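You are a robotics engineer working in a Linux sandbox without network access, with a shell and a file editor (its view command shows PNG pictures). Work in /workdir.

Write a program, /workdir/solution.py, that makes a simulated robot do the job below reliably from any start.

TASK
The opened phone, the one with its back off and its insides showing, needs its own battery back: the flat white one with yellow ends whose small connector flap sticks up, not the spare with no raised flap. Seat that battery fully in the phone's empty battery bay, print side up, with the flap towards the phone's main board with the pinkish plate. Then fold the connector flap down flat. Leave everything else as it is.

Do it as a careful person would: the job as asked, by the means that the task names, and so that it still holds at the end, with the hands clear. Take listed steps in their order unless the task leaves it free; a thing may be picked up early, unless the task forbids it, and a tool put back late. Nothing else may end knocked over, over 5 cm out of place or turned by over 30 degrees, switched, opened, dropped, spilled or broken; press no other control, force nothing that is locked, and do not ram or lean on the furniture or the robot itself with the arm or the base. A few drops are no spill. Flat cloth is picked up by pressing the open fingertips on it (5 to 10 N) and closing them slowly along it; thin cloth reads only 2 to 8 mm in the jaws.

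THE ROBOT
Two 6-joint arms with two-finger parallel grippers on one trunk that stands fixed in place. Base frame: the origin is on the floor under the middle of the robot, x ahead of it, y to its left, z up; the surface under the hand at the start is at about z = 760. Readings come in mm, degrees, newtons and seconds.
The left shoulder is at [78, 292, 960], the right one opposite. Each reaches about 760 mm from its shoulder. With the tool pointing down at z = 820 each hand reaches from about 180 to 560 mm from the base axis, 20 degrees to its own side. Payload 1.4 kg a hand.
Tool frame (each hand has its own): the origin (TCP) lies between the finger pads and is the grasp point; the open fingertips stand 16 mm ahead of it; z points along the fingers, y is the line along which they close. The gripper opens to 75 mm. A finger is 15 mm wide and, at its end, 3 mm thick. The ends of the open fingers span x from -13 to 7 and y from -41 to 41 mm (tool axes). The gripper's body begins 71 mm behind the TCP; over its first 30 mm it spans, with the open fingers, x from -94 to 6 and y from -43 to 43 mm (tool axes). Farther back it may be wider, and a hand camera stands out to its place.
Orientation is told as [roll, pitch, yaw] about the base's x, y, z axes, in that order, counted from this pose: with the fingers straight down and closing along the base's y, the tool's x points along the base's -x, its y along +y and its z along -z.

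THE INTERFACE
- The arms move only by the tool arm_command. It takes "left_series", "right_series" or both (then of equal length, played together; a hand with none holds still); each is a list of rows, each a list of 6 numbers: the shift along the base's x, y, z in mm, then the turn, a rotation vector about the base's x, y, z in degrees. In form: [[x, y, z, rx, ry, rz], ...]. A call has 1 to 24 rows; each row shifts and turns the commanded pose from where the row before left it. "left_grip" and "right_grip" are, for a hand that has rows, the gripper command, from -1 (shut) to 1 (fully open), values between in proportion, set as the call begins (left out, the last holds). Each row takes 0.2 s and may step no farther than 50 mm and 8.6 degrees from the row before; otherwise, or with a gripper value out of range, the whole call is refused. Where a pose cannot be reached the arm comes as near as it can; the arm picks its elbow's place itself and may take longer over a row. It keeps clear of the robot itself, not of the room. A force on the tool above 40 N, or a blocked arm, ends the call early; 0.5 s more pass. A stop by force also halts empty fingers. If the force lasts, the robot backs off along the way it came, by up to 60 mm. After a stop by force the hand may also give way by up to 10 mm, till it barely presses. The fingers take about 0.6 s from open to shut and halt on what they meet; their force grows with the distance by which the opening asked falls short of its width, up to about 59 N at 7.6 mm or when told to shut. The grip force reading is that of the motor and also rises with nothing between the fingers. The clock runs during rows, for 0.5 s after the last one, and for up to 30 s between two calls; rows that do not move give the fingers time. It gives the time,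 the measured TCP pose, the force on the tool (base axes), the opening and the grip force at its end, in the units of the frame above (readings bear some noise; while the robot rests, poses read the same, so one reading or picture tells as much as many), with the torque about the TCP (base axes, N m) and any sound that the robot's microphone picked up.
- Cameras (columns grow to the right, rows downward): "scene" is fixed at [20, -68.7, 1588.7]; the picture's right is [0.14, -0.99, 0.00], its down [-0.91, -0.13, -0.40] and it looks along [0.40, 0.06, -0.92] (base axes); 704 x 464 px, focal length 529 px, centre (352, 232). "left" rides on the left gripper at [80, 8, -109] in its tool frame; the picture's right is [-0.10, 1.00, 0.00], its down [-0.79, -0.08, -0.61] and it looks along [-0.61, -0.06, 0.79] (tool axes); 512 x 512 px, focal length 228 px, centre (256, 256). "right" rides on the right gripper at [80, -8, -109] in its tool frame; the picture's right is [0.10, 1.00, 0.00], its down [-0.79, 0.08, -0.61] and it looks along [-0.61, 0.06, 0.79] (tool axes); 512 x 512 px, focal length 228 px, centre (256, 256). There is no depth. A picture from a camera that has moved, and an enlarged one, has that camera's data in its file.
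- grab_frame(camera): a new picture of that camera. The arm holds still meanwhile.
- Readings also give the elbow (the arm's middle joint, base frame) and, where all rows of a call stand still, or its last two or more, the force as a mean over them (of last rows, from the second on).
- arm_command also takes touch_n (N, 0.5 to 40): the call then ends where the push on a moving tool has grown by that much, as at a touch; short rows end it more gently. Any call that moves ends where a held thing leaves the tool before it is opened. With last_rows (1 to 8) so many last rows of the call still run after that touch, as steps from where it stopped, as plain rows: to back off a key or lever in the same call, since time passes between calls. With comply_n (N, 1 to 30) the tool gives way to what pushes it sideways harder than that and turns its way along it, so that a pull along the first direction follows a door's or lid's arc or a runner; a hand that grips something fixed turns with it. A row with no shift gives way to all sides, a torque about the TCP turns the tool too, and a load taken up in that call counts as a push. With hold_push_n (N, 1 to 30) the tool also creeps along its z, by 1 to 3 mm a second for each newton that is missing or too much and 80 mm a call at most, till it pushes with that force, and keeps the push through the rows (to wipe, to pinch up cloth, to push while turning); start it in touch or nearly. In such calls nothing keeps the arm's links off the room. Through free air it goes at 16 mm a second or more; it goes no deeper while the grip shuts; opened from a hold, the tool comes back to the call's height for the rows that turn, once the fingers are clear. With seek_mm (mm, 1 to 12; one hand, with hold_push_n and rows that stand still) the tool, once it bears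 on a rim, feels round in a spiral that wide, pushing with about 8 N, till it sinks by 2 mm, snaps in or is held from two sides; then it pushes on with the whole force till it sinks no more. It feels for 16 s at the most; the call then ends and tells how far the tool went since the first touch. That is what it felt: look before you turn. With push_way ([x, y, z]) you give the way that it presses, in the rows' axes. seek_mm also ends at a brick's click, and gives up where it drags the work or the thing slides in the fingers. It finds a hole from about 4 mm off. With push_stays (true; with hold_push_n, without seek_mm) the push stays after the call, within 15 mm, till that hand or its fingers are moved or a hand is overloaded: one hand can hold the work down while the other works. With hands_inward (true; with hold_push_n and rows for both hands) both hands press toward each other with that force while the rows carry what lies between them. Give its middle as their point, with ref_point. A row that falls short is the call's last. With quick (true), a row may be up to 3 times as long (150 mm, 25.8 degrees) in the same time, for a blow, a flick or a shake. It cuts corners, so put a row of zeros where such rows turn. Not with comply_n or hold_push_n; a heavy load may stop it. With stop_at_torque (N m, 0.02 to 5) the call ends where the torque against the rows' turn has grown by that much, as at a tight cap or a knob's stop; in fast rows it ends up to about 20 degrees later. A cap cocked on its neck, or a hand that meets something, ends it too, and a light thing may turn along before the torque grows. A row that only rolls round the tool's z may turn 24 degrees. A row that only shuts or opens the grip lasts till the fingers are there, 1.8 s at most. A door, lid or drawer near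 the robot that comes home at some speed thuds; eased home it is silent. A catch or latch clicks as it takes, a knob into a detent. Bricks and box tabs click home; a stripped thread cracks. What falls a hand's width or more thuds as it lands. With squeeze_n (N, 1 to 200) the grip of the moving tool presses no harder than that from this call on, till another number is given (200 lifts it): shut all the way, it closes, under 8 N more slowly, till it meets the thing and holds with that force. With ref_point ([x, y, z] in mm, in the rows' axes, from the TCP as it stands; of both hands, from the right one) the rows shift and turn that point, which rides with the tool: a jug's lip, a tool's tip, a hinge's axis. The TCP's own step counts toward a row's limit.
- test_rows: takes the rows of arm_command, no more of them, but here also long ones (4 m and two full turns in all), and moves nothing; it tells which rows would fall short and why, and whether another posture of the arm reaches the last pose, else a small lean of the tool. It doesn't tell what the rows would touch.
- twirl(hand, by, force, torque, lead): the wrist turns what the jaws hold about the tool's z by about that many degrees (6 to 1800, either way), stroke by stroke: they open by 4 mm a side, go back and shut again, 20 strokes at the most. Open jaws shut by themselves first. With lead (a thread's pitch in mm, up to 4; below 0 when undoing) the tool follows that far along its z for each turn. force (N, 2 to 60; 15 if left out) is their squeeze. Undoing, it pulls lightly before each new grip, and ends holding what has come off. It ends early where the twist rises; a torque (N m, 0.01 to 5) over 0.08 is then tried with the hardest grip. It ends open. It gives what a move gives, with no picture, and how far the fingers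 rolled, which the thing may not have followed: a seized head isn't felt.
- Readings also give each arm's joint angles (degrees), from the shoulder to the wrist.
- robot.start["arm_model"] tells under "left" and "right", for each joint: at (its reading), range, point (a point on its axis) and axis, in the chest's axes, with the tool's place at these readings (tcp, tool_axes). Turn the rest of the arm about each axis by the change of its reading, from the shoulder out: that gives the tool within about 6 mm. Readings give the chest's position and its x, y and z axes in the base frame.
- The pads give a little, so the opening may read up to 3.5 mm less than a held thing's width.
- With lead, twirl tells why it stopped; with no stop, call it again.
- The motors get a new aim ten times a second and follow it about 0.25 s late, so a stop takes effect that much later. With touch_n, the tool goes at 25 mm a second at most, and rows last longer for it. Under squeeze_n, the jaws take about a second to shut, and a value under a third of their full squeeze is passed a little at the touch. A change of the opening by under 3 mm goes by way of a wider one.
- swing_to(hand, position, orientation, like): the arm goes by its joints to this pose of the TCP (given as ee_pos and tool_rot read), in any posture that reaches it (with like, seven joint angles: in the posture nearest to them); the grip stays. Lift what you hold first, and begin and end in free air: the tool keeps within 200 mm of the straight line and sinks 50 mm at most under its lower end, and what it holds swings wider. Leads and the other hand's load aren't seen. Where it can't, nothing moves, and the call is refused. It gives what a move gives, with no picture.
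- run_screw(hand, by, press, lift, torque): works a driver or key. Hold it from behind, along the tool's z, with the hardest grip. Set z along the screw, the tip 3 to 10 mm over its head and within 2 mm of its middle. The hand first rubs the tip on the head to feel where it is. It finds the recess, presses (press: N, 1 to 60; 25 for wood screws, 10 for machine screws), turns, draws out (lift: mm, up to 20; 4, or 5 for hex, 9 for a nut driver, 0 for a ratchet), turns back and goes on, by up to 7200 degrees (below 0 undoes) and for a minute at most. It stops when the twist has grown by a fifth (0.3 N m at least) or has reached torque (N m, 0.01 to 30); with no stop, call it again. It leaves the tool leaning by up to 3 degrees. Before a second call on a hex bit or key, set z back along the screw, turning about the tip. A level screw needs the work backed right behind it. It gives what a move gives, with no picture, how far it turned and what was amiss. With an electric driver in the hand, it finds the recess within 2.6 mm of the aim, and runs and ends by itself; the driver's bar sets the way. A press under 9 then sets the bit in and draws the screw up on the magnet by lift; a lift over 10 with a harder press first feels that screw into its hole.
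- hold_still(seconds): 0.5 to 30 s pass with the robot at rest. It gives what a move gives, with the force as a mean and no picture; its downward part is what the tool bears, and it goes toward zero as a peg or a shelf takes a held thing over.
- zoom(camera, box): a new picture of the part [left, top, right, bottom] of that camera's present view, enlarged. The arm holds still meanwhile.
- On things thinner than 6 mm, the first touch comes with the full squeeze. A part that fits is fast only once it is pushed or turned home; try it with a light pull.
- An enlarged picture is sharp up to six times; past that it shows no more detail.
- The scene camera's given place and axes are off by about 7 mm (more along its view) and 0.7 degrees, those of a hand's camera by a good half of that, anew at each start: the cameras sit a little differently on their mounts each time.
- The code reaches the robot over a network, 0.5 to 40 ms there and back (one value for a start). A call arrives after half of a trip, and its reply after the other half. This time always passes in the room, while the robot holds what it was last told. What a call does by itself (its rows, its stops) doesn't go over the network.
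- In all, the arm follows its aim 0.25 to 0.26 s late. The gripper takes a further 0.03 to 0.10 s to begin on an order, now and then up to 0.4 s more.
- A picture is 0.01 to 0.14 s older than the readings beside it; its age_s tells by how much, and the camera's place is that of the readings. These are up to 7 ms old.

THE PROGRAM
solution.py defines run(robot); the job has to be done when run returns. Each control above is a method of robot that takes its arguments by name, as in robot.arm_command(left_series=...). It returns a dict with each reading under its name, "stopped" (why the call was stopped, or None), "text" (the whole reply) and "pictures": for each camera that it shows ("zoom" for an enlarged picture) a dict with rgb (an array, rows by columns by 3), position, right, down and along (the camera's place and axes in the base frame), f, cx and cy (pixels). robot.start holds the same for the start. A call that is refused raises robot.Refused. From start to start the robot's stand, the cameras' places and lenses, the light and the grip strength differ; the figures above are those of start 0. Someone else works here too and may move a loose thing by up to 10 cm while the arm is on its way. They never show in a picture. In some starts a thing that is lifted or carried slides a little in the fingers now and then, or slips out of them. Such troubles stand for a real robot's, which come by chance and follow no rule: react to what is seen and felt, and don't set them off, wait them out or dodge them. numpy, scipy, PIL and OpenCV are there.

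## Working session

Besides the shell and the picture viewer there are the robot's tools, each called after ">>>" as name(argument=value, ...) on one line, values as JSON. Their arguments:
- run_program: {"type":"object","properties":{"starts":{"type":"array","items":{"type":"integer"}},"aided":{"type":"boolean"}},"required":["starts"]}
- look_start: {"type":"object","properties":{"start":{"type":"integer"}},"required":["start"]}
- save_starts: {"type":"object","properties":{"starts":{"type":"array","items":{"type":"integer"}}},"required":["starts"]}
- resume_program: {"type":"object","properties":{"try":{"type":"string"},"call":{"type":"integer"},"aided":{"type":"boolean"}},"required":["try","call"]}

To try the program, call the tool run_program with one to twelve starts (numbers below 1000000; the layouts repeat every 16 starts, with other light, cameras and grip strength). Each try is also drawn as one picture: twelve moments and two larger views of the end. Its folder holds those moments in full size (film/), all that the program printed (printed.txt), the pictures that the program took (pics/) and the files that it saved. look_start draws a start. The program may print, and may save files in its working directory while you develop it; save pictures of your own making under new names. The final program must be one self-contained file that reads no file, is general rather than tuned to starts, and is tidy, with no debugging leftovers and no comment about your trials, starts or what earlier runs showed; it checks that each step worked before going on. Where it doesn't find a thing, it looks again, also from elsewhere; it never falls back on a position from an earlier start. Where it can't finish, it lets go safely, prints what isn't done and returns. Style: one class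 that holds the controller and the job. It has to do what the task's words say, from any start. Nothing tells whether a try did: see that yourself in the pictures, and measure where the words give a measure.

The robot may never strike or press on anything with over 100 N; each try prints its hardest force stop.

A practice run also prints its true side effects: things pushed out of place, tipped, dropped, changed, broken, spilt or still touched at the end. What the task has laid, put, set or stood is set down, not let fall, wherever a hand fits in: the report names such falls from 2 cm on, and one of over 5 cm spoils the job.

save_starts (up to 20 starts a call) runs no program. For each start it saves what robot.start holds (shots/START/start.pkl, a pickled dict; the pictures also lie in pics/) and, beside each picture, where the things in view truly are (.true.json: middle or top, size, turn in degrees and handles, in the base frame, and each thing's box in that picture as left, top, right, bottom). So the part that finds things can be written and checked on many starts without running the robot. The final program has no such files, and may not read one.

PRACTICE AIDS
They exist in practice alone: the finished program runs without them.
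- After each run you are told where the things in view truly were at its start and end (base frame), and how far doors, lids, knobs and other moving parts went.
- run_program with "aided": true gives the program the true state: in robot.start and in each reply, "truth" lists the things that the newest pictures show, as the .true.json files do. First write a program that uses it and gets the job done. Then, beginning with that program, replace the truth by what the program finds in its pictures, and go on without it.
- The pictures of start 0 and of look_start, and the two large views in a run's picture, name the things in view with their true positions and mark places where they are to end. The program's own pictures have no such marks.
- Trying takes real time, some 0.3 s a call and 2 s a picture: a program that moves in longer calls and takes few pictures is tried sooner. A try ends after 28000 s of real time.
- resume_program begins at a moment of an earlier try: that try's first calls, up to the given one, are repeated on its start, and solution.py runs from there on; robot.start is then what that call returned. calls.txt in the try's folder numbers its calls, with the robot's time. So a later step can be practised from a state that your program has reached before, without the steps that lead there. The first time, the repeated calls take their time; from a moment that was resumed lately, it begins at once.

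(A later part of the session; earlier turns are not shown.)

>>> run_program(starts=[433,35,25,28,27,17,24,30])

```text
start 433: the program ran to its end; ended at 565 s after 562 calls; force stops 0; side effects: none; picture: runs/019_start433/film.png
truly, at the start (base frame, mm): opened phone middle [300.0, 37.0, 766.0], turned -101.0 degrees; dark blue phone middle [453.0, -142.0, 903.0], turned -120.0 degrees; glue tube cap middle [273.0, -136.0, 772.0], turned -171.0 degrees; solder reel middle [375.0, 283.0, 778.0], turned -90.0 degrees; multimeter hold button middle [321.0, -208.0, 799.0], slid to -0.0 (shut 0.0, open 2.0); multimeter dial middle [291.0, -225.0, 801.0], turned to 0.0 degrees (shut 0.0, open 225.0); screen film middle [301.0, 42.0, 762.0], turned -101.0 degrees; black test lead middle [213.0, -212.0, 787.0]; screen glue tube middle [338.0, -125.0, 771.0], turned -171.0 degrees; red rubber work mat middle [339.0, 35.0, 761.0], turned -90.0 degrees; black test probe middle [334.0, -179.0, 769.0], turned 179.0 degrees; red test probe middle [354.0, -158.0, 766.0], turned -160.0 degrees; multimeter light button middle [318.0, -247.0, 799.0], slid to -0.0 (shut 0.0, open 2.0); multimeter middle [297.0, -226.0, 787.0], turned -95.0 degrees; looped white cable middle [383.0, -56.0, 770.0]; red hook probe middle [447.0, 81.0, 768.0], turned -100.0 degrees
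truly, at the end (base frame, mm): opened phone middle [300.0, 37.0, 766.0], turned -101.0 degrees; battery connector middle [482.0, 17.0, 804.0], turned to 40.0 degrees (shut 0.0, open 70.0); multimeter dial middle [291.0, -225.0, 801.0], turned to 0.0 degrees (shut 0.0, open 225.0); multimeter hold button middle [321.0, -208.0, 799.0], slid to -0.0 (shut 0.0, open 2.0); multimeter light button middle [318.0, -247.0, 799.0], slid to -0.0 (shut 0.0, open 2.0); black test lead middle [213.0, -212.0, 787.0]; multimeter middle [297.0, -226.0, 787.0], turned -95.0 degrees; dark blue phone middle [453.0, -142.0, 903.0], turned -120.0 degrees; solder reel middle [375.0, 283.0, 778.0], turned -90.0 degrees; left mouse button middle [290.0, -285.0, 786.0], turned to -0.0 degrees (shut 0.0, open 1.0); mouse wheel middle [295.0, -295.0, 782.0], turned to 0.0 degrees (shut 0.0, open 360.0); right mouse button middle [292.0, -307.0, 786.0], turned to -0.0 degrees (shut 0.0, open 1.0); black test probe middle [334.0, -179.0, 769.0], turned 179.0 degrees; glue tube cap middle [273.0, -136.0, 772.0], turned -171.0 degrees; computer mouse middle [267.0, -299.0, 777.0], turned -83.0 degrees; red test probe middle [354.0, -158.0, 766.0], turned -160.0 degrees
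truly, parts that move: multimeter hold button slides from 0 (shut) to 2 (open) mm: -0 at the start, -0 to -0 on the way, -0 at the end; multimeter dial turns from 0 (shut) to 225 (open) degrees: 0 at the start, 0 to 0 on the way, 0 at the end; multimeter light button slides from 0 (shut) to 2 (open) mm: -0 at the start, -0 to -0 on the way, -0 at the end; left mouse button turns from 0 (shut) to 1 (open) degrees: -0 at the start, -0 to -0 on the way, -0 at the end; mouse wheel turns from 0 (shut) to 360 (open) degrees: 0 at the start, 0 to 0 on the way, 0 at the end; right mouse button turns from 0 (shut) to 1 (open) degrees: -0 at the start, -0 to -0 on the way, -0 at the end; battery connector turns from 0 (shut) to 70 (open) degrees: 40 at the start, 40 to 40 on the way, 40 at the end; opened phone power button slides from 0 (shut) to 1 (open) mm: -0 at the start, -0 to -0 on the way, -0 at the end
.1, -2.1, 0.0] 75.1 0.0 
    . 552.2 [452.67  12.2  791.32   2.15 -21.34  16.45] lag [ 1.3  0.1 -3.2] [0.5, 1.4, -0.2] 75.1 0.1 
  fit battery 3 1.0 [437.22   5.69 788.49   2.16 -21.38  16.17]
before grip [-1.47  1.83 -0.4 ] [16.53  1.83 -3.5   0.08  0.04  0.26]
    . 554.9 [452.02  13.56 791.01   2.34 -21.23  16.54] lag [ 1.9 -1.2 -2.9] [-3.7, -2.2, -0.4] 56.0 0.0 
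    . 556.9 [452.42  13.37 791.01   2.44 -21.23  16.45] lag [ 1.5 -1.  -2.9] [-0.7, -1.2, 1.7] 75.1 0.2 
    . 558.6 [449.    11.79 807.92   1.94 -20.23  16.79] lag [3.2 1.4 9. ] [1.0, 0.2, -1.9] 75.1 0.0 
Not done: the battery is not seated and its flap is not folded down (the battery would not go into the bay).
    . 559.9 [446.1   10.03 851.64   1.51 -19.34  17.02] lag [2.7 1.6 8.3] [-4.8, -3.9, -1.3] 75.1 0.1 
    . 562.0 [262.99   9.6  916.    -0.44  -0.17   8.8 ] lag [-2.9  0.3  4. ] [3.3, 3.9, 0.4] 75.1 0.0 
    . 564.5 [ 261.84 -216.76  987.4    -0.23   -0.11    0.11] lag [-1.8 -3.3  2.6] [3.3, 2.3, 1.2] 75.1 0.0

start 35: the program ran to its end; ended at 103 s after 97 calls; force stops 0; side effects: none; picture: runs/019_start35/film.png
truly, at the start (base frame, mm): opened phone middle [300.0, -13.0, 766.0], turned -101.0 degrees; battery connector middle [493.0, -25.0, 788.0], turned to 40.0 degrees (shut 0.0, open 70.0); solder reel middle [375.0, 233.0, 778.0], turned -90.0 degrees; dark blue phone middle [453.0, -192.0, 903.0], turned -120.0 degrees; sleeved phone display middle [464.0, 207.0, 782.0], turned -147.0 degrees; black USB plug middle [421.0, 263.0, 765.0], turned 55.0 degrees; steel shim middle [407.0, 267.0, 761.0], turned -89.0 degrees; thin blue wire middle [492.0, 147.0, 773.0]; heat tape roll middle [447.0, 261.0, 766.0], turned -90.0 degrees; glue tube cap middle [273.0, -186.0, 772.0], turned -171.0 degrees; screen glue tube middle [338.0, -175.0, 771.0], turned -171.0 degrees; multimeter hold button middle [321.0, -258.0, 799.0], slid to -0.0 (shut 0.0, open 2.0); red tape liner middle [465.0, 84.0, 762.0], turned -160.0 degrees; looped white cable middle [383.0, -106.0, 770.0]; red spares box middle [506.0, 186.0, 769.0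], turned -142.0 degrees; multimeter dial middle [291.0, -275.0, 801.0], turned to 0.0 degrees (shut 0.0, open 225.0)
truly, at the end (base frame, mm): opened phone middle [300.0, -14.0, 766.0], turned -101.0 degrees; battery connector middle [311.0, 26.0, 771.0], turned to -0.2 degrees (shut 0.0, open 70.0); multimeter dial middle [291.0, -275.0, 801.0], turned to 0.0 degrees (shut 0.0, open 225.0); dark blue phone middle [453.0, -192.0, 903.0], turned -120.0 degrees; multimeter hold button middle [321.0, -258.0, 799.0], slid to -0.0 (shut 0.0, open 2.0); black test lead middle [213.0, -262.0, 787.0]; multimeter light button middle [318.0, -297.0, 799.0], slid to -0.0 (shut 0.0, open 2.0); glue tube cap middle [273.0, -186.0, 772.0], turned -171.0 degrees; multimeter middle [297.0, -276.0, 787.0], turned -95.0 degrees; solder reel middle [375.0, 233.0, 778.0], turned -90.0 degrees; black test probe middle [334.0, -229.0, 769.0], turned 179.0 degrees; screen glue tube middle [338.0, -175.0, 771.0], turned -171.0 degrees; red test probe middle [354.0, -208.0, 766.0], turned -160.0 degrees; left mouse button middle [290.0, -335.0, 786.0], turned to -0.0 degrees (shut 0.0, open 1.0); steel shim middle [407.0, 267.0, 761.0], turned -89.0 degrees; mouse wheel middle [295.0, -345.0, 782.0], turned to 0.0 degrees (shut 0.0, open 360.0)
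truly, parts that move: battery connector turns from 0 (shut) to 70 (open) degrees: 40 at the start, -0.2 to 40 on the way, -0.2 at the end; multimeter hold button slides from 0 (shut) to 2 (open) mm: -0 at the start, -0 to -0 on the way, -0 at the end; multimeter dial turns from 0 (shut) to 225 (open) degrees: 0 at the start, 0 to 0 on the way, 0 at the end; multimeter light button slides from 0 (shut) to 2 (open) mm: -0 at the start, -0 to -0 on the way, -0 at the end; left mouse button turns from 0 (shut) to 1 (open) degrees: -0 at the start, -0 to -0 on the way, -0 at the end; mouse wheel turns from 0 (shut) to 360 (open) degrees: 0 at the start, 0 to 0 on the way, 0 at the end; opened phone volume button slides from 0 (shut) to 1 (open) mm: -0 at the start, -0 to -0 on the way, -0 at the end; opened phone power button slides from 0 (shut) to 1 (open) mm: -0 at the start, -0 to -0 on the way, -0 at the end
01274484746 [ 2.41  0.06  0.58 -0.32 -0.51  0.06]
    . 93.7 [315.51  16.89 789.97   0.68   0.54  81.93] lag [0.9 1.9 6.2] [2.6, 3.1, -2.4] 0.0 26.4 
    . 97.4 [307.47 -12.14 816.59  -0.12   1.19   7.59] lag [ 1.9 -0.4  3.5] [3.2, 4.1, 0.1] 0.0 26.5 
  fit battery 12 1.0 [302.61 -32.14 771.66   0.46  -0.74  81.55]
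  flap 0.89 [-4 -2  0  2  4]
in bay [ 0.28  1.06  0.27 -0.4  -0.53  0.16] [1.54 1.07] [ 0.09 -0.36  0.91  0.46]
  fit battery 3 1.0 [302.6  -32.11 771.65   0.42  -0.75  81.57]
  fit phone 3 0.98 [302.49 -32.35 771.83   0.6   -0.74  81.34]
in bay [ 0.25 -0.07 -0.19 -0.18 -0.01  0.22] [1.53 2.01] [-0.1  -0.29 -0.08 -0.28]
The battery is seated and its flap lies flat.
    . 99.2 [305.53 -14.32 854.21  -0.75   1.78   7.58] lag [1.8 2.  5.8] [-0.4, 0.6, -2.6] 0.0 26.7 
    . 100.5 [263.48 -14.62 918.86   0.07   0.4    3.96] lag [-3.6  0.3  1.1] [2.0, 2.0, -0.9] 0.0 26.6 
    . 102.9 [ 263.02 -216.97  989.65    0.46   -0.12    0.11] lag [-3.  -2.9  0.3] [1.1, 3.3, 0.0] 0.0 26.8

start 25: the program ran to its end; ended at 109 s after 104 calls; force stops 0; side effects: none; picture: runs/019_start25/film.png
truly, at the start (base frame, mm): opened phone middle [300.0, -13.0, 766.0], turned -101.0 degrees; battery connector middle [493.0, -25.0, 788.0], turned to 40.0 degrees (shut 0.0, open 70.0); dark blue phone middle [453.0, -192.0, 903.0], turned -120.0 degrees; phone stand middle [456.0, -194.0, 835.0], turned -120.0 degrees; looped white cable middle [383.0, -106.0, 770.0]; screen glue tube middle [338.0, -175.0, 771.0], turned -171.0 degrees; flux tin middle [399.0, -116.0, 768.0], turned -90.0 degrees; multimeter hold button middle [321.0, -258.0, 799.0], slid to -0.0 (shut 0.0, open 2.0); red test probe middle [354.0, -208.0, 766.0], turned -160.0 degrees; red needle pick middle [435.0, -123.0, 765.0], turned -147.0 degrees; brass nozzle middle [378.0, -218.0, 766.0], turned -134.0 degrees; black test probe middle [334.0, -229.0, 769.0], turned 179.0 degrees; glue tube cap middle [273.0, -186.0, 772.0], turned -171.0 degrees; small black battery middle [459.0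, -153.0, 768.0], turned -106.0 degrees; SIM tray middle [466.0, -154.0, 771.0], turned -111.0 degrees; yellow jumper wire spool middle [405.0, -242.0, 769.0], turned -90.0 degrees
truly, at the end (base frame, mm): opened phone middle [300.0, -13.0, 766.0], turned -101.0 degrees; battery connector middle [311.0, 27.0, 771.0], turned to -0.2 degrees (shut 0.0, open 70.0); multimeter dial middle [291.0, -275.0, 801.0], turned to 0.0 degrees (shut 0.0, open 225.0); dark blue phone middle [453.0, -192.0, 903.0], turned -120.0 degrees; multimeter hold button middle [321.0, -258.0, 799.0], slid to -0.0 (shut 0.0, open 2.0); multimeter light button middle [318.0, -297.0, 799.0], slid to -0.0 (shut 0.0, open 2.0); black test lead middle [213.0, -262.0, 787.0]; multimeter middle [297.0, -276.0, 787.0], turned -95.0 degrees; glue tube cap middle [273.0, -186.0, 772.0], turned -171.0 degrees; solder reel middle [375.0, 233.0, 778.0], turned -90.0 degrees; black test probe middle [334.0, -229.0, 769.0], turned 179.0 degrees; left mouse button middle [290.0, -335.0, 786.0], turned to -0.0 degrees (shut 0.0, open 1.0); screen glue tube middle [338.0, -175.0, 771.0], turned -171.0 degrees; red test probe middle [354.0, -208.0, 766.0], turned -160.0 degrees; mouse wheel middle [295.0, -345.0, 782.0], turned to 0.0 degrees (shut 0.0, open 360.0); right mouse button middle [292.0, -357.0, 786.0], turned to -0.0 degrees (shut 0.0, open 1.0)
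truly, parts that move: battery connector turns from 0 (shut) to 70 (open) degrees: 40 at the start, -0.2 to 40 on the way, -0.2 at the end; multimeter hold button slides from 0 (shut) to 2 (open) mm: -0 at the start, -0 to -0 on the way, -0 at the end; multimeter dial turns from 0 (shut) to 225 (open) degrees: 0 at the start, 0 to 0 on the way, 0 at the end; multimeter light button slides from 0 (shut) to 2 (open) mm: -0 at the start, -0 to -0 on the way, -0 at the end; left mouse button turns from 0 (shut) to 1 (open) degrees: -0 at the start, -0 to -0 on the way, -0 at the end; mouse wheel turns from 0 (shut) to 360 (open) degrees: 0 at the start, 0 to 0 on the way, 0 at the end; right mouse button turns from 0 (shut) to 1 (open) degrees: -0 at the start, -0 to -0 on the way, -0 at the end; opened phone volume button slides from 0 (shut) to 1 (open) mm: -0 at the start, -0 to -0 on the way, -0 at the end
1249453813 [-0.22 -1.2   0.46 -0.18  0.25 -0.1 ]
    . 99.9 [305.28  28.05 786.7    0.     1.16  76.11] lag [0.5 2.8 8.9] [1.1, 0.0, -2.1] 0.0 36.6 
    . 103.4 [294.27   2.55 815.31  -1.03   0.42   1.66] lag [0.3 0.5 4.3] [2.7, 2.6, -0.4] 0.0 37.6 
  fit battery 12 1.0 [296.05 -17.29 771.67  -0.52  -0.03  75.95]
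  flap 0.93 [-4 -2  0  2  4]
in bay [ 2.16 -2.02  0.37 -0.34  0.01 -0.08] [-0.31  0.16] [0.57 0.19 0.56 0.18]
  fit battery 3 1.0 [296.06 -17.27 771.67  -0.57  -0.04  75.95]
  fit phone 3 0.98 [295.92 -17.52 771.87  -0.47  -0.09  75.84]
in bay [ 0.27 -0.08 -0.2  -0.1   0.04  0.11] [1.57 2.09] [-0.11 -0.22 -0.18 -0.29]
The battery is seated and its flap lies flat.
    . 105.3 [292.21   0.89 854.62  -1.9    1.03   1.87] lag [1.9 1.4 5.4] [-2.2, -2.9, -1.1] 0.0 37.7 
    . 106.4 [261.39  -2.93 913.41  -1.31   0.7    0.88] lag [-1.6  3.4  6.6] [2.5, 1.7, -2.3] 0.0 37.6 
    . 109.0 [ 262.04 -218.92  989.4    -0.63   -0.23    0.12] lag [-2.  -1.2  0.6] [-2.5, 2.1, -1.4] 0.0 37.2

start 28: the program ran to its end; ended at 103 s after 97 calls; force stops 0; side effects: none; picture: runs/019_start28/film.png
truly, at the start (base frame, mm): opened phone middle [300.0, 37.0, 766.0], turned -101.0 degrees; battery connector middle [493.0, 25.0, 788.0], turned to 40.0 degrees (shut 0.0, open 70.0); dark blue phone power button middle [440.0, -179.0, 921.0], slid to -0.0 (shut 0.0, open 1.0); dark blue phone middle [453.0, -142.0, 903.0], turned -120.0 degrees; phone stand middle [456.0, -144.0, 835.0], turned -120.0 degrees; multimeter hold button middle [321.0, -208.0, 799.0], slid to -0.0 (shut 0.0, open 2.0); screen glue tube middle [338.0, -125.0, 771.0], turned -171.0 degrees; brass nozzle middle [378.0, -168.0, 766.0], turned -134.0 degrees; red test probe middle [354.0, -158.0, 766.0], turned -160.0 degrees; black test probe middle [334.0, -179.0, 769.0], turned 179.0 degrees; multimeter dial middle [291.0, -225.0, 801.0], turned to 0.0 degrees (shut 0.0, open 225.0); yellow jumper wire spool middle [405.0, -192.0, 769.0], turned -90.0 degrees; multimeter light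 button middle [318.0, -247.0, 799.0], slid to -0.0 (shut 0.0, open 2.0); flux tin middle [399.0, -66.0, 768.0], turned -90.0 degrees; looped white cable middle [383.0, -56.0, 770.0]; glue tube cap middle [273.0, -136.0, 772.0], turned -171.0 degrees
truly, at the end (base frame, mm): opened phone middle [300.0, 37.0, 766.0], turned -101.0 degrees; battery connector middle [311.0, 77.0, 771.0], turned to -0.2 degrees (shut 0.0, open 70.0); multimeter dial middle [291.0, -225.0, 801.0], turned to 0.0 degrees (shut 0.0, open 225.0); multimeter hold button middle [321.0, -208.0, 799.0], slid to -0.0 (shut 0.0, open 2.0); multimeter light button middle [318.0, -247.0, 799.0], slid to -0.0 (shut 0.0, open 2.0); black test lead middle [213.0, -212.0, 787.0]; dark blue phone middle [453.0, -142.0, 903.0], turned -120.0 degrees; multimeter middle [298.0, -225.0, 787.0], turned -95.0 degrees; left mouse button middle [290.0, -285.0, 786.0], turned to -0.0 degrees (shut 0.0, open 1.0); solder reel middle [374.0, 283.0, 778.0], turned -90.0 degrees; mouse wheel middle [295.0, -295.0, 782.0], turned to 0.0 degrees (shut 0.0, open 360.0); right mouse button middle [292.0, -307.0, 786.0], turned to -0.0 degrees (shut 0.0, open 1.0); black test probe middle [334.0, -179.0, 769.0], turned 179.0 degrees; glue tube cap middle [273.0, -136.0, 772.0], turned -171.0 degrees; computer mouse middle [267.0, -299.0, 777.0], turned -83.0 degrees; red test probe middle [354.0, -158.0, 766.0], turned -160.0 degrees
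truly, parts that move: battery connector turns from 0 (shut) to 70 (open) degrees: 40 at the start, -0.2 to 40 on the way, -0.2 at the end; dark blue phone power button slides from 0 (shut) to 1 (open) mm: -0 at the start, -0 to -0 on the way, -0 at the end; multimeter hold button slides from 0 (shut) to 2 (open) mm: -0 at the start, -0 to -0 on the way, -0 at the end; multimeter dial turns from 0 (shut) to 225 (open) degrees: 0 at the start, 0 to 0 on the way, 0 at the end; multimeter light button slides from 0 (shut) to 2 (open) mm: -0 at the start, -0 to -0 on the way, -0 at the end; left mouse button turns from 0 (shut) to 1 (open) degrees: -0 at the start, -0 to -0 on the way, -0 at the end; mouse wheel turns from 0 (shut) to 360 (open) degrees: 0 at the start, 0 to 0 on the way, 0 at the end; right mouse button turns from 0 (shut) to 1 (open) degrees: -0 at the start, -0 to -0 on the way, -0 at the end
52561692 [ 1.19 -0.75  0.67 -0.15  0.01 -0.29]
    . 93.5 [308.92  72.27 788.55   0.3    1.55  75.79] lag [0.7 3.3 9. ] [-0.8, 0.0, -2.9] 0.0 38.9 
    . 97.0 [297.13  46.16 816.63  -0.99   0.73   1.83] lag [1.5 0.5 4.9] [3.5, 5.1, -0.5] 0.0 39.0 
  fit battery 12 1.0 [298.99  26.49 771.35   0.02  -0.22  75.89]
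  flap 0.85 [-4 -2  0  2  4  6]
in bay [ 2.32 -1.05 -1.32  0.07 -0.21 -0.27] [-0.56  1.  ] [-1.52 -1.44 -1.2  -1.12]
  fit battery 3 1.0 [298.99  26.5  771.34   0.04  -0.21  75.9 ]
  fit phone 3 0.98 [298.92  26.23 771.54   0.32  -0.21  75.99]
in bay [ 0.28 -0.   -0.2  -0.28  0.   -0.09] [1.57 2.18] [-0.04 -0.35 -0.04 -0.35]
The battery is seated and its flap lies flat.
    . 98.9 [296.04  44.83 853.65  -1.78   1.43   1.84] lag [0.9 1.1 6.4] [1.0, 0.1, -1.6] 0.0 39.1 
    . 100.0 [262.5   43.31 914.42  -0.51   0.46   1.2 ] lag [-2.6  1.4  5.6] [6.3, 9.6, 1.4] 0.0 39.1 
    . 102.7 [ 263.25 -216.41  988.91    0.12    0.29    0.23] lag [-3.3 -3.6  1.1] [2.7, 1.9, -0.1] 0.0 38.8

start 27: the program ran to its end; ended at 110 s after 100 calls; force stops 0; side effects: none; picture: runs/019_start27/film.png
truly, at the start (base frame, mm): opened phone middle [350.0, 37.0, 766.0], turned -101.0 degrees; battery connector middle [543.0, 25.0, 788.0], turned to 40.0 degrees (shut 0.0, open 70.0); multimeter hold button middle [371.0, -208.0, 799.0], slid to -0.0 (shut 0.0, open 2.0); dark blue phone middle [503.0, -142.0, 903.0], turned -120.0 degrees; multimeter dial middle [341.0, -225.0, 801.0], turned to 0.0 degrees (shut 0.0, open 225.0); multimeter light button middle [368.0, -247.0, 799.0], slid to -0.0 (shut 0.0, open 2.0); black test probe middle [384.0, -179.0, 769.0], turned 179.0 degrees; multimeter middle [347.0, -226.0, 787.0], turned -95.0 degrees; glue tube cap middle [323.0, -136.0, 772.0], turned -171.0 degrees; screen glue tube middle [388.0, -125.0, 771.0], turned -171.0 degrees; red test probe middle [404.0, -158.0, 766.0], turned -160.0 degrees; black test lead middle [263.0, -212.0, 787.0]; brass nozzle middle [428.0, -168.0, 766.0], turned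 -134.0 degrees; phone stand middle [506.0, -144.0, 835.0], turned -120.0 degrees; left mouse button middle [340.0, -285.0, 786.0], turned to -0.0 degrees (shut 0.0, open 1.0); yellow jumper wire spool middle [455.0, -192.0, 769.0], turned -90.0 degrees
truly, at the end (base frame, mm): opened phone middle [350.0, 37.0, 766.0], turned -101.0 degrees; battery connector middle [361.0, 77.0, 771.0], turned to -0.0 degrees (shut 0.0, open 70.0); black test lead middle [263.0, -212.0, 787.0]; multimeter dial middle [341.0, -225.0, 801.0], turned to 0.0 degrees (shut 0.0, open 225.0); multimeter hold button middle [371.0, -208.0, 799.0], slid to -0.0 (shut 0.0, open 2.0); multimeter light button middle [368.0, -247.0, 799.0], slid to -0.0 (shut 0.0, open 2.0); multimeter middle [347.0, -226.0, 787.0], turned -95.0 degrees; left mouse button middle [340.0, -285.0, 786.0], turned to -0.0 degrees (shut 0.0, open 1.0); mouse wheel middle [345.0, -295.0, 782.0], turned to 0.0 degrees (shut 0.0, open 360.0); right mouse button middle [342.0, -307.0, 786.0], turned to -0.0 degrees (shut 0.0, open 1.0); computer mouse middle [317.0, -299.0, 777.0], turned -83.0 degrees; glue tube cap middle [323.0, -136.0, 772.0], turned -171.0 degrees; solder reel middle [425.0, 283.0, 778.0], turned -90.0 degrees; black test probe middle [384.0, -179.0, 769.0], turned 179.0 degrees; dark blue phone middle [503.0, -142.0, 903.0], turned -120.0 degrees; red test probe middle [404.0, -158.0, 766.0], turned -160.0 degrees
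truly, parts that move: battery connector turns from 0 (shut) to 70 (open) degrees: 40 at the start, 0 to 40 on the way, -0 at the end; multimeter hold button slides from 0 (shut) to 2 (open) mm: -0 at the start, -0 to -0 on the way, -0 at the end; multimeter dial turns from 0 (shut) to 225 (open) degrees: 0 at the start, 0 to 0 on the way, 0 at the end; multimeter light button slides from 0 (shut) to 2 (open) mm: -0 at the start, -0 to -0 on the way, -0 at the end; left mouse button turns from 0 (shut) to 1 (open) degrees: -0 at the start, -0 to -0 on the way, -0 at the end; mouse wheel turns from 0 (shut) to 360 (open) degrees: 0 at the start, 0 to 0 on the way, 0 at the end; right mouse button turns from 0 (shut) to 1 (open) degrees: -0 at the start, -0 to -0 on the way, -0 at the end; opened phone volume button slides from 0 (shut) to 1 (open) mm: -0 at the start, -0 to -0 on the way, -0 at the end
016917 [-0.61 -0.64  0.46 -0.03 -5.15 -0.03]
    . 100.4 [364.14  72.68 789.39   0.19  -4.25  81.06] lag [1.  2.6 7.8] [9.1, 10.2, -1.3] 0.0 17.9 
    . 104.1 [354.99  47.2  815.72  -0.47   0.4    6.6 ] lag [ 2.  -0.1  5.5] [2.1, 1.2, -0.4] 0.0 18.4 
  fit battery 12 1.0 [353.5   24.37 771.7    0.25   0.06  80.94]
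  flap 0.93 [-2  0  2  4  6]
in bay [-1.75 -0.35 -1.69  0.02  0.1  -0.19] [0.04 1.76] [-1.63 -1.61 -1.77 -1.76]
  fit battery 3 1.0 [353.48  24.37 771.69   0.25   0.04  80.96]
  fit phone 3 0.97 [353.43  24.11 771.83   0.39   0.04  80.81]
in bay [ 0.26 -0.01 -0.13 -0.14  0.    0.14] [1.56 2.13] [-0.05 -0.21 -0.05 -0.21]
The battery is seated and its flap lies flat.
    . 106.0 [352.02  45.61 853.84  -1.06   1.1    6.74] lag [2.8 1.4 6.2] [-2.6, -3.4, -3.0] 0.0 18.6 
    . 107.6 [261.42  46.07 916.22  -0.35  -0.07   3.73] lag [-1.4 -0.6  3.8] [4.9, 5.6, 0.3] 0.0 18.5 
    . 110.3 [ 261.5  -218.46  990.41    0.17   -0.06   -0.11] lag [-1.5 -1.5 -0.4] [1.7, 1.9, 2.0] 0.0 18.2

start 17: the program ran to its end; ended at 145 s after 140 calls; force stops 0; side effects: none; picture: runs/019_start17/film.png
truly, at the start (base frame, mm): opened phone middle [300.0, 37.0, 766.0], turned -101.0 degrees; dark blue phone middle [453.0, -142.0, 903.0], turned -120.0 degrees; solder reel middle [374.0, 283.0, 778.0], turned -90.0 degrees; multimeter hold button middle [321.0, -208.0, 799.0], slid to -0.0 (shut 0.0, open 2.0); sleeved phone display middle [464.0, 257.0, 782.0], turned -147.0 degrees; screen glue tube middle [338.0, -125.0, 771.0], turned -171.0 degrees; glue tube cap middle [273.0, -136.0, 772.0], turned -171.0 degrees; multimeter dial middle [291.0, -225.0, 801.0], turned to 0.0 degrees (shut 0.0, open 225.0); black test probe middle [334.0, -179.0, 769.0], turned 179.0 degrees; black USB plug middle [421.0, 313.0, 765.0], turned 55.0 degrees; steel shim middle [407.0, 317.0, 761.0], turned -89.0 degrees; opened phone volume button middle [270.0, 81.0, 766.0], slid to -0.0 (shut 0.0, open 1.0); phone stand middle [456.0, -144.0, 835.0], turned -120.0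 degrees; red test probe middle [354.0, -158.0, 766.0], turned -160.0 degrees; looped white cable middle [383.0, -56.0, 770.0]; thin blue wire middle [492.0, 197.0, 773.0]
truly, at the end (base frame, mm): opened phone middle [300.0, 37.0, 766.0], turned -101.0 degrees; battery connector middle [311.0, 77.0, 771.0], turned to 0.0 degrees (shut 0.0, open 70.0); multimeter dial middle [291.0, -225.0, 801.0], turned to 0.0 degrees (shut 0.0, open 225.0); multimeter hold button middle [321.0, -208.0, 799.0], slid to -0.0 (shut 0.0, open 2.0); multimeter light button middle [318.0, -247.0, 799.0], slid to -0.0 (shut 0.0, open 2.0); black test lead middle [213.0, -212.0, 787.0]; solder reel middle [374.0, 283.0, 778.0], turned -90.0 degrees; multimeter middle [298.0, -225.0, 787.0], turned -95.0 degrees; dark blue phone middle [453.0, -142.0, 903.0], turned -120.0 degrees; left mouse button middle [290.0, -285.0, 786.0], turned to -0.0 degrees (shut 0.0, open 1.0); mouse wheel middle [295.0, -295.0, 782.0], turned to 0.0 degrees (shut 0.0, open 360.0); right mouse button middle [292.0, -307.0, 786.0], turned to -0.0 degrees (shut 0.0, open 1.0); black test probe middle [334.0, -179.0, 769.0], turned 179.0 degrees; computer mouse middle [267.0, -299.0, 777.0], turned -83.0 degrees; glue tube cap middle [273.0, -136.0, 772.0], turned -171.0 degrees; steel shim middle [407.0, 317.0, 761.0], turned -89.0 degrees
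truly, parts that move: multimeter hold button slides from 0 (shut) to 2 (open) mm: -0 at the start, -0 to -0 on the way, -0 at the end; multimeter dial turns from 0 (shut) to 225 (open) degrees: 0 at the start, 0 to 0 on the way, 0 at the end; opened phone volume button slides from 0 (shut) to 1 (open) mm: -0 at the start, -0 to -0 on the way, -0 at the end; multimeter light button slides from 0 (shut) to 2 (open) mm: -0 at the start, -0 to -0 on the way, -0 at the end; left mouse button turns from 0 (shut) to 1 (open) degrees: -0 at the start, -0 to -0 on the way, -0 at the end; mouse wheel turns from 0 (shut) to 360 (open) degrees: 0 at the start, 0 to 0 on the way, 0 at the end; right mouse button turns from 0 (shut) to 1 (open) degrees: -0 at the start, -0 to -0 on the way, -0 at the end; battery connector turns from 0 (shut) to 70 (open) degrees: 40 at the start, 0 to 40 on the way, 0 at the end
959736926729 [ 0.29 -0.47  0.9  -0.04 -0.22 -0.09]
    . 135.8 [309.96  75.3  789.52   0.44   1.15  76.65] lag [1.3 2.4 8.2] [-1.2, -1.5, -1.8] 0.0 0.1 
    . 139.3 [299.73  50.11 816.3   -1.19   0.54   2.12] lag [ 1.4 -0.6  5.2] [4.8, 6.8, -1.2] 0.0 0.3 
  fit battery 12 1.0 [300.67  27.69 771.25  -0.06   0.77  76.44]
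  flap 0.94 [-2  0  2  4]
in bay [ 0.37 -1.34 -1.41 -0.16  0.6  -0.46] [1.28 0.56] [-0.86 -1.04 -1.78 -1.96]
  fit battery 3 1.0 [300.73  27.7  771.17  -0.2    0.74  76.46]
  fit phone 3 0.97 [300.65  27.46 771.34   0.04   0.72  76.66]
in bay [ 0.25 -0.02 -0.16 -0.24  0.02 -0.2 ] [1.54 2.08] [-0.01 -0.28 -0.05 -0.31]
The battery is seated and its flap lies flat.
    . 141.2 [297.8   49.08 851.92  -1.99   1.04   2.19] lag [1.8 0.8 8.1] [-1.2, -2.6, -2.1] 0.0 0.0 
    . 142.4 [260.94  49.84 914.7   -0.4   -0.28   1.32] lag [-0.9 -0.9  5.3] [1.2, 1.0, -0.5] 0.0 0.1 
    . 145.3 [ 262.59 -217.69  990.39   -0.23   -0.46   -0.11] lag [-2.5 -2.4 -0.4] [4.5, 3.1, 3.4] 0.0 0.0

start 24: the program ran to its end; ended at 107 s after 98 calls; force stops 0; side effects: none; picture: runs/019_start24/film.png
truly, at the start (base frame, mm): opened phone middle [350.0, 37.0, 766.0], turned -101.0 degrees; battery connector middle [543.0, 25.0, 788.0], turned to 40.0 degrees (shut 0.0, open 70.0); opened phone volume button middle [320.0, 81.0, 766.0], slid to -0.0 (shut 0.0, open 1.0); screen film middle [351.0, 42.0, 762.0], turned -101.0 degrees; solder reel middle [425.0, 283.0, 778.0], turned -90.0 degrees; red rubber work mat middle [389.0, 35.0, 761.0], turned -90.0 degrees; glue tube cap middle [323.0, -136.0, 772.0], turned -171.0 degrees; black test lead middle [263.0, -212.0, 787.0]; red hook probe middle [497.0, 81.0, 768.0], turned -100.0 degrees; red tape liner middle [515.0, 134.0, 762.0], turned -160.0 degrees; screen glue tube middle [388.0, -125.0, 771.0], turned -171.0 degrees; multimeter dial middle [341.0, -225.0, 801.0], turned to 0.0 degrees (shut 0.0, open 225.0); sleeved phone display middle [514.0, 257.0, 782.0], turned -147.0 degrees; multimeter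 hold button middle [371.0, -208.0, 799.0], slid to -0.0 (shut 0.0, open 2.0); cut-off black USB plug middle [539.0, 123.0, 768.0], turned 89.0 degrees; thin blue wire middle [542.0, 197.0, 773.0]
truly, at the end (base frame, mm): opened phone middle [350.0, 37.0, 766.0], turned -101.0 degrees; battery connector middle [361.0, 77.0, 771.0], turned to -0.2 degrees (shut 0.0, open 70.0); black test lead middle [263.0, -212.0, 787.0]; multimeter dial middle [341.0, -225.0, 801.0], turned to 0.0 degrees (shut 0.0, open 225.0); multimeter hold button middle [371.0, -208.0, 799.0], slid to -0.0 (shut 0.0, open 2.0); multimeter light button middle [368.0, -247.0, 799.0], slid to -0.0 (shut 0.0, open 2.0); multimeter middle [347.0, -226.0, 787.0], turned -95.0 degrees; left mouse button middle [340.0, -285.0, 786.0], turned to -0.0 degrees (shut 0.0, open 1.0); mouse wheel middle [345.0, -295.0, 782.0], turned to 0.0 degrees (shut 0.0, open 360.0); right mouse button middle [342.0, -307.0, 786.0], turned to -0.0 degrees (shut 0.0, open 1.0); computer mouse middle [317.0, -299.0, 777.0], turned -83.0 degrees; glue tube cap middle [323.0, -136.0, 772.0], turned -171.0 degrees; solder reel middle [425.0, 283.0, 778.0], turned -90.0 degrees; black test probe middle [384.0, -179.0, 769.0], turned 179.0 degrees; dark blue phone middle [503.0, -142.0, 903.0], turned -120.0 degrees; red test probe middle [404.0, -158.0, 766.0], turned -160.0 degrees
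truly, parts that move: battery connector turns from 0 (shut) to 70 (open) degrees: 40 at the start, -0.2 to 40 on the way, -0.2 at the end; opened phone volume button slides from 0 (shut) to 1 (open) mm: -0 at the start, -0 to -0 on the way, -0 at the end; multimeter dial turns from 0 (shut) to 225 (open) degrees: 0 at the start, 0 to 0 on the way, 0 at the end; multimeter hold button slides from 0 (shut) to 2 (open) mm: -0 at the start, -0 to -0 on the way, -0 at the end; multimeter light button slides from 0 (shut) to 2 (open) mm: -0 at the start, -0 to -0 on the way, -0 at the end; left mouse button turns from 0 (shut) to 1 (open) degrees: -0 at the start, -0 to -0 on the way, -0 at the end; mouse wheel turns from 0 (shut) to 360 (open) degrees: 0 at the start, 0 to 0 on the way, 0 at the end; right mouse button turns from 0 (shut) to 1 (open) degrees: -0 at the start, -0 to -0 on the way, -0 at the end
8578538624561 [-0.01  0.35  0.38 -0.12 -5.03  0.22]
    . 97.1 [356.47  68.47 784.82   0.62  -3.79  77.35] lag [ 1.1  4.9 11.3] [-0.9, -0.4, -3.6] 1.0 0.0 
    . 100.9 [345.39  44.49 813.06  -0.58   0.85   2.92] lag [3.2 0.5 7.2] [-3.6, -5.3, -1.7] 1.0 0.0 
  fit battery 12 1.0 [347.24  24.2  772.86   0.35  -0.03  76.96]
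  flap 0.94 [-4 -2  0  2  4]
in bay [-0.09 -1.22  0.81  0.38  0.21 -0.31] [1.63 0.79] [0.76 1.18 0.44 0.87]
  fit battery 3 1.0 [347.32  24.29 772.84   0.32  -0.06  76.98]
  fit phone 3 0.98 [347.22  24.05 772.96   0.47  -0.02  77.05]
in bay [ 0.25 -0.04 -0.12 -0.15 -0.05 -0.08] [1.61 2.15] [-0.07 -0.24 -0.   -0.16]
The battery is seated and its flap lies flat.
    . 102.7 [343.38  43.07 851.97  -0.97   1.26   3.  ] lag [1.9 1.3 8. ] [-3.0, -3.0, -1.8] 1.0 0.1 
    . 104.3 [261.02  41.98 914.24  -0.34   0.35   1.49] lag [-1.1  1.   5.8] [4.6, 5.9, 1.9] 1.0 0.0 
    . 107.0 [ 262.27 -218.44  986.84    0.23    0.11    0.  ] lag [-2.3 -1.5  3.2] [2.9, 1.8, 1.7] 1.0 0.1

start 30: the program ran to its end; ended at 119 s after 113 calls; force stops 0; side effects: none; picture: runs/019_start30/film.png
truly, at the start (base frame, mm): opened phone middle [350.0, 37.0, 766.0], turned -101.0 degrees; glue tube cap middle [323.0, -136.0, 772.0], turned -171.0 degrees; screen glue tube middle [388.0, -125.0, 771.0], turned -171.0 degrees; multimeter hold button middle [371.0, -208.0, 799.0], slid to -0.0 (shut 0.0, open 2.0); dark blue phone middle [503.0, -142.0, 903.0], turned -120.0 degrees; multimeter dial middle [341.0, -225.0, 801.0], turned to 0.0 degrees (shut 0.0, open 225.0); black test probe middle [384.0, -179.0, 769.0], turned 179.0 degrees; red test probe middle [404.0, -158.0, 766.0], turned -160.0 degrees; looped white cable middle [433.0, -56.0, 770.0]; black test lead middle [263.0, -212.0, 787.0]; multimeter middle [347.0, -226.0, 787.0], turned -95.0 degrees; flux tin middle [449.0, -66.0, 768.0], turned -90.0 degrees; screen film middle [351.0, 42.0, 762.0], turned -101.0 degrees; multimeter light button middle [368.0, -247.0, 799.0], slid to -0.0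 (shut 0.0, open 2.0); brass nozzle middle [428.0, -168.0, 766.0], turned -134.0 degrees; solder reel middle [425.0, 283.0, 778.0], turned -90.0 degrees
truly, at the end (base frame, mm): opened phone middle [350.0, 37.0, 766.0], turned -101.0 degrees; battery connector middle [361.0, 77.0, 771.0], turned to -0.3 degrees (shut 0.0, open 70.0); black test lead middle [263.0, -212.0, 787.0]; multimeter dial middle [341.0, -225.0, 801.0], turned to 0.0 degrees (shut 0.0, open 225.0); multimeter hold button middle [371.0, -208.0, 799.0], slid to -0.0 (shut 0.0, open 2.0); multimeter light button middle [368.0, -247.0, 799.0], slid to -0.0 (shut 0.0, open 2.0); multimeter middle [347.0, -226.0, 787.0], turned -95.0 degrees; left mouse button middle [340.0, -285.0, 786.0], turned to -0.0 degrees (shut 0.0, open 1.0); mouse wheel middle [345.0, -295.0, 782.0], turned to 0.0 degrees (shut 0.0, open 360.0); right mouse button middle [342.0, -307.0, 786.0], turned to -0.0 degrees (shut 0.0, open 1.0); computer mouse middle [317.0, -299.0, 777.0], turned -83.0 degrees; glue tube cap middle [323.0, -136.0, 772.0], turned -171.0 degrees; solder reel middle [425.0, 283.0, 778.0], turned -90.0 degrees; black test probe middle [384.0, -179.0, 769.0], turned 179.0 degrees; dark blue phone middle [503.0, -142.0, 903.0], turned -120.0 degrees; red test probe middle [404.0, -158.0, 766.0], turned -160.0 degrees
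truly, parts that move: multimeter hold button slides from 0 (shut) to 2 (open) mm: -0 at the start, -0 to -0 on the way, -0 at the end; multimeter dial turns from 0 (shut) to 225 (open) degrees: 0 at the start, 0 to 0 on the way, 0 at the end; multimeter light button slides from 0 (shut) to 2 (open) mm: -0 at the start, -0 to -0 on the way, -0 at the end; left mouse button turns from 0 (shut) to 1 (open) degrees: -0 at the start, -0 to -0 on the way, -0 at the end; mouse wheel turns from 0 (shut) to 360 (open) degrees: 0 at the start, 0 to 0 on the way, 0 at the end; right mouse button turns from 0 (shut) to 1 (open) degrees: -0 at the start, -0 to -0 on the way, -0 at the end; battery connector turns from 0 (shut) to 70 (open) degrees: 40 at the start, -0.3 to 40 on the way, -0.3 at the end; opened phone power button slides from 0 (shut) to 1 (open) mm: -0 at the start, -0 to -0 on the way, -0 at the end
277674 [ 1.32 -1.96  0.67 -0.34 -5.74  0.11]
    . 109.0 [363.2   70.25 788.42   0.47  -4.68  77.84] lag [0.5 2.6 9.1] [0.0, -0.9, -1.8] 0.0 34.9 
    . 112.8 [350.92  44.89 815.25  -0.34   0.87   3.61] lag [ 1.8 -1.3  6.2] [2.6, 2.7, -0.7] 0.0 35.3 
  fit battery 12 1.0 [351.16  22.47 773.52  -0.33   0.05  77.61]
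  flap 0.92 [-4 -2  0  2  4]
in bay [ 0.71 -1.11  0.04 -0.53  0.12 -0.06] [1.15 1.09] [ 0.42 -0.17  0.24 -0.35]
  fit battery 3 1.0 [351.14  22.47 773.47  -0.36  -0.    77.63]
  fit phone 3 0.99 [351.05  22.22 773.61  -0.23   0.07  77.56]
in bay [ 0.26 -0.04 -0.14 -0.14 -0.07  0.07] [1.6  2.16] [-0.11 -0.27 -0.01 -0.16]
The battery is seated and its flap lies flat.
    . 114.7 [348.87  43.34 853.07  -0.84   1.43   3.72] lag [1.9 1.4 6.9] [-0.2, -0.4, -1.3] 0.0 35.0 
    . 116.3 [262.38  43.41 917.44   0.01   0.29   2.24] lag [-2.5 -0.1  2.6] [3.9, 5.0, 1.2] 0.0 35.4 
    . 119.0 [ 262.31 -216.41  987.53    0.17   -0.23    0.11] lag [-2.3 -3.5  2.5] [0.6, 2.5, 1.9] 0.0 35.1
```

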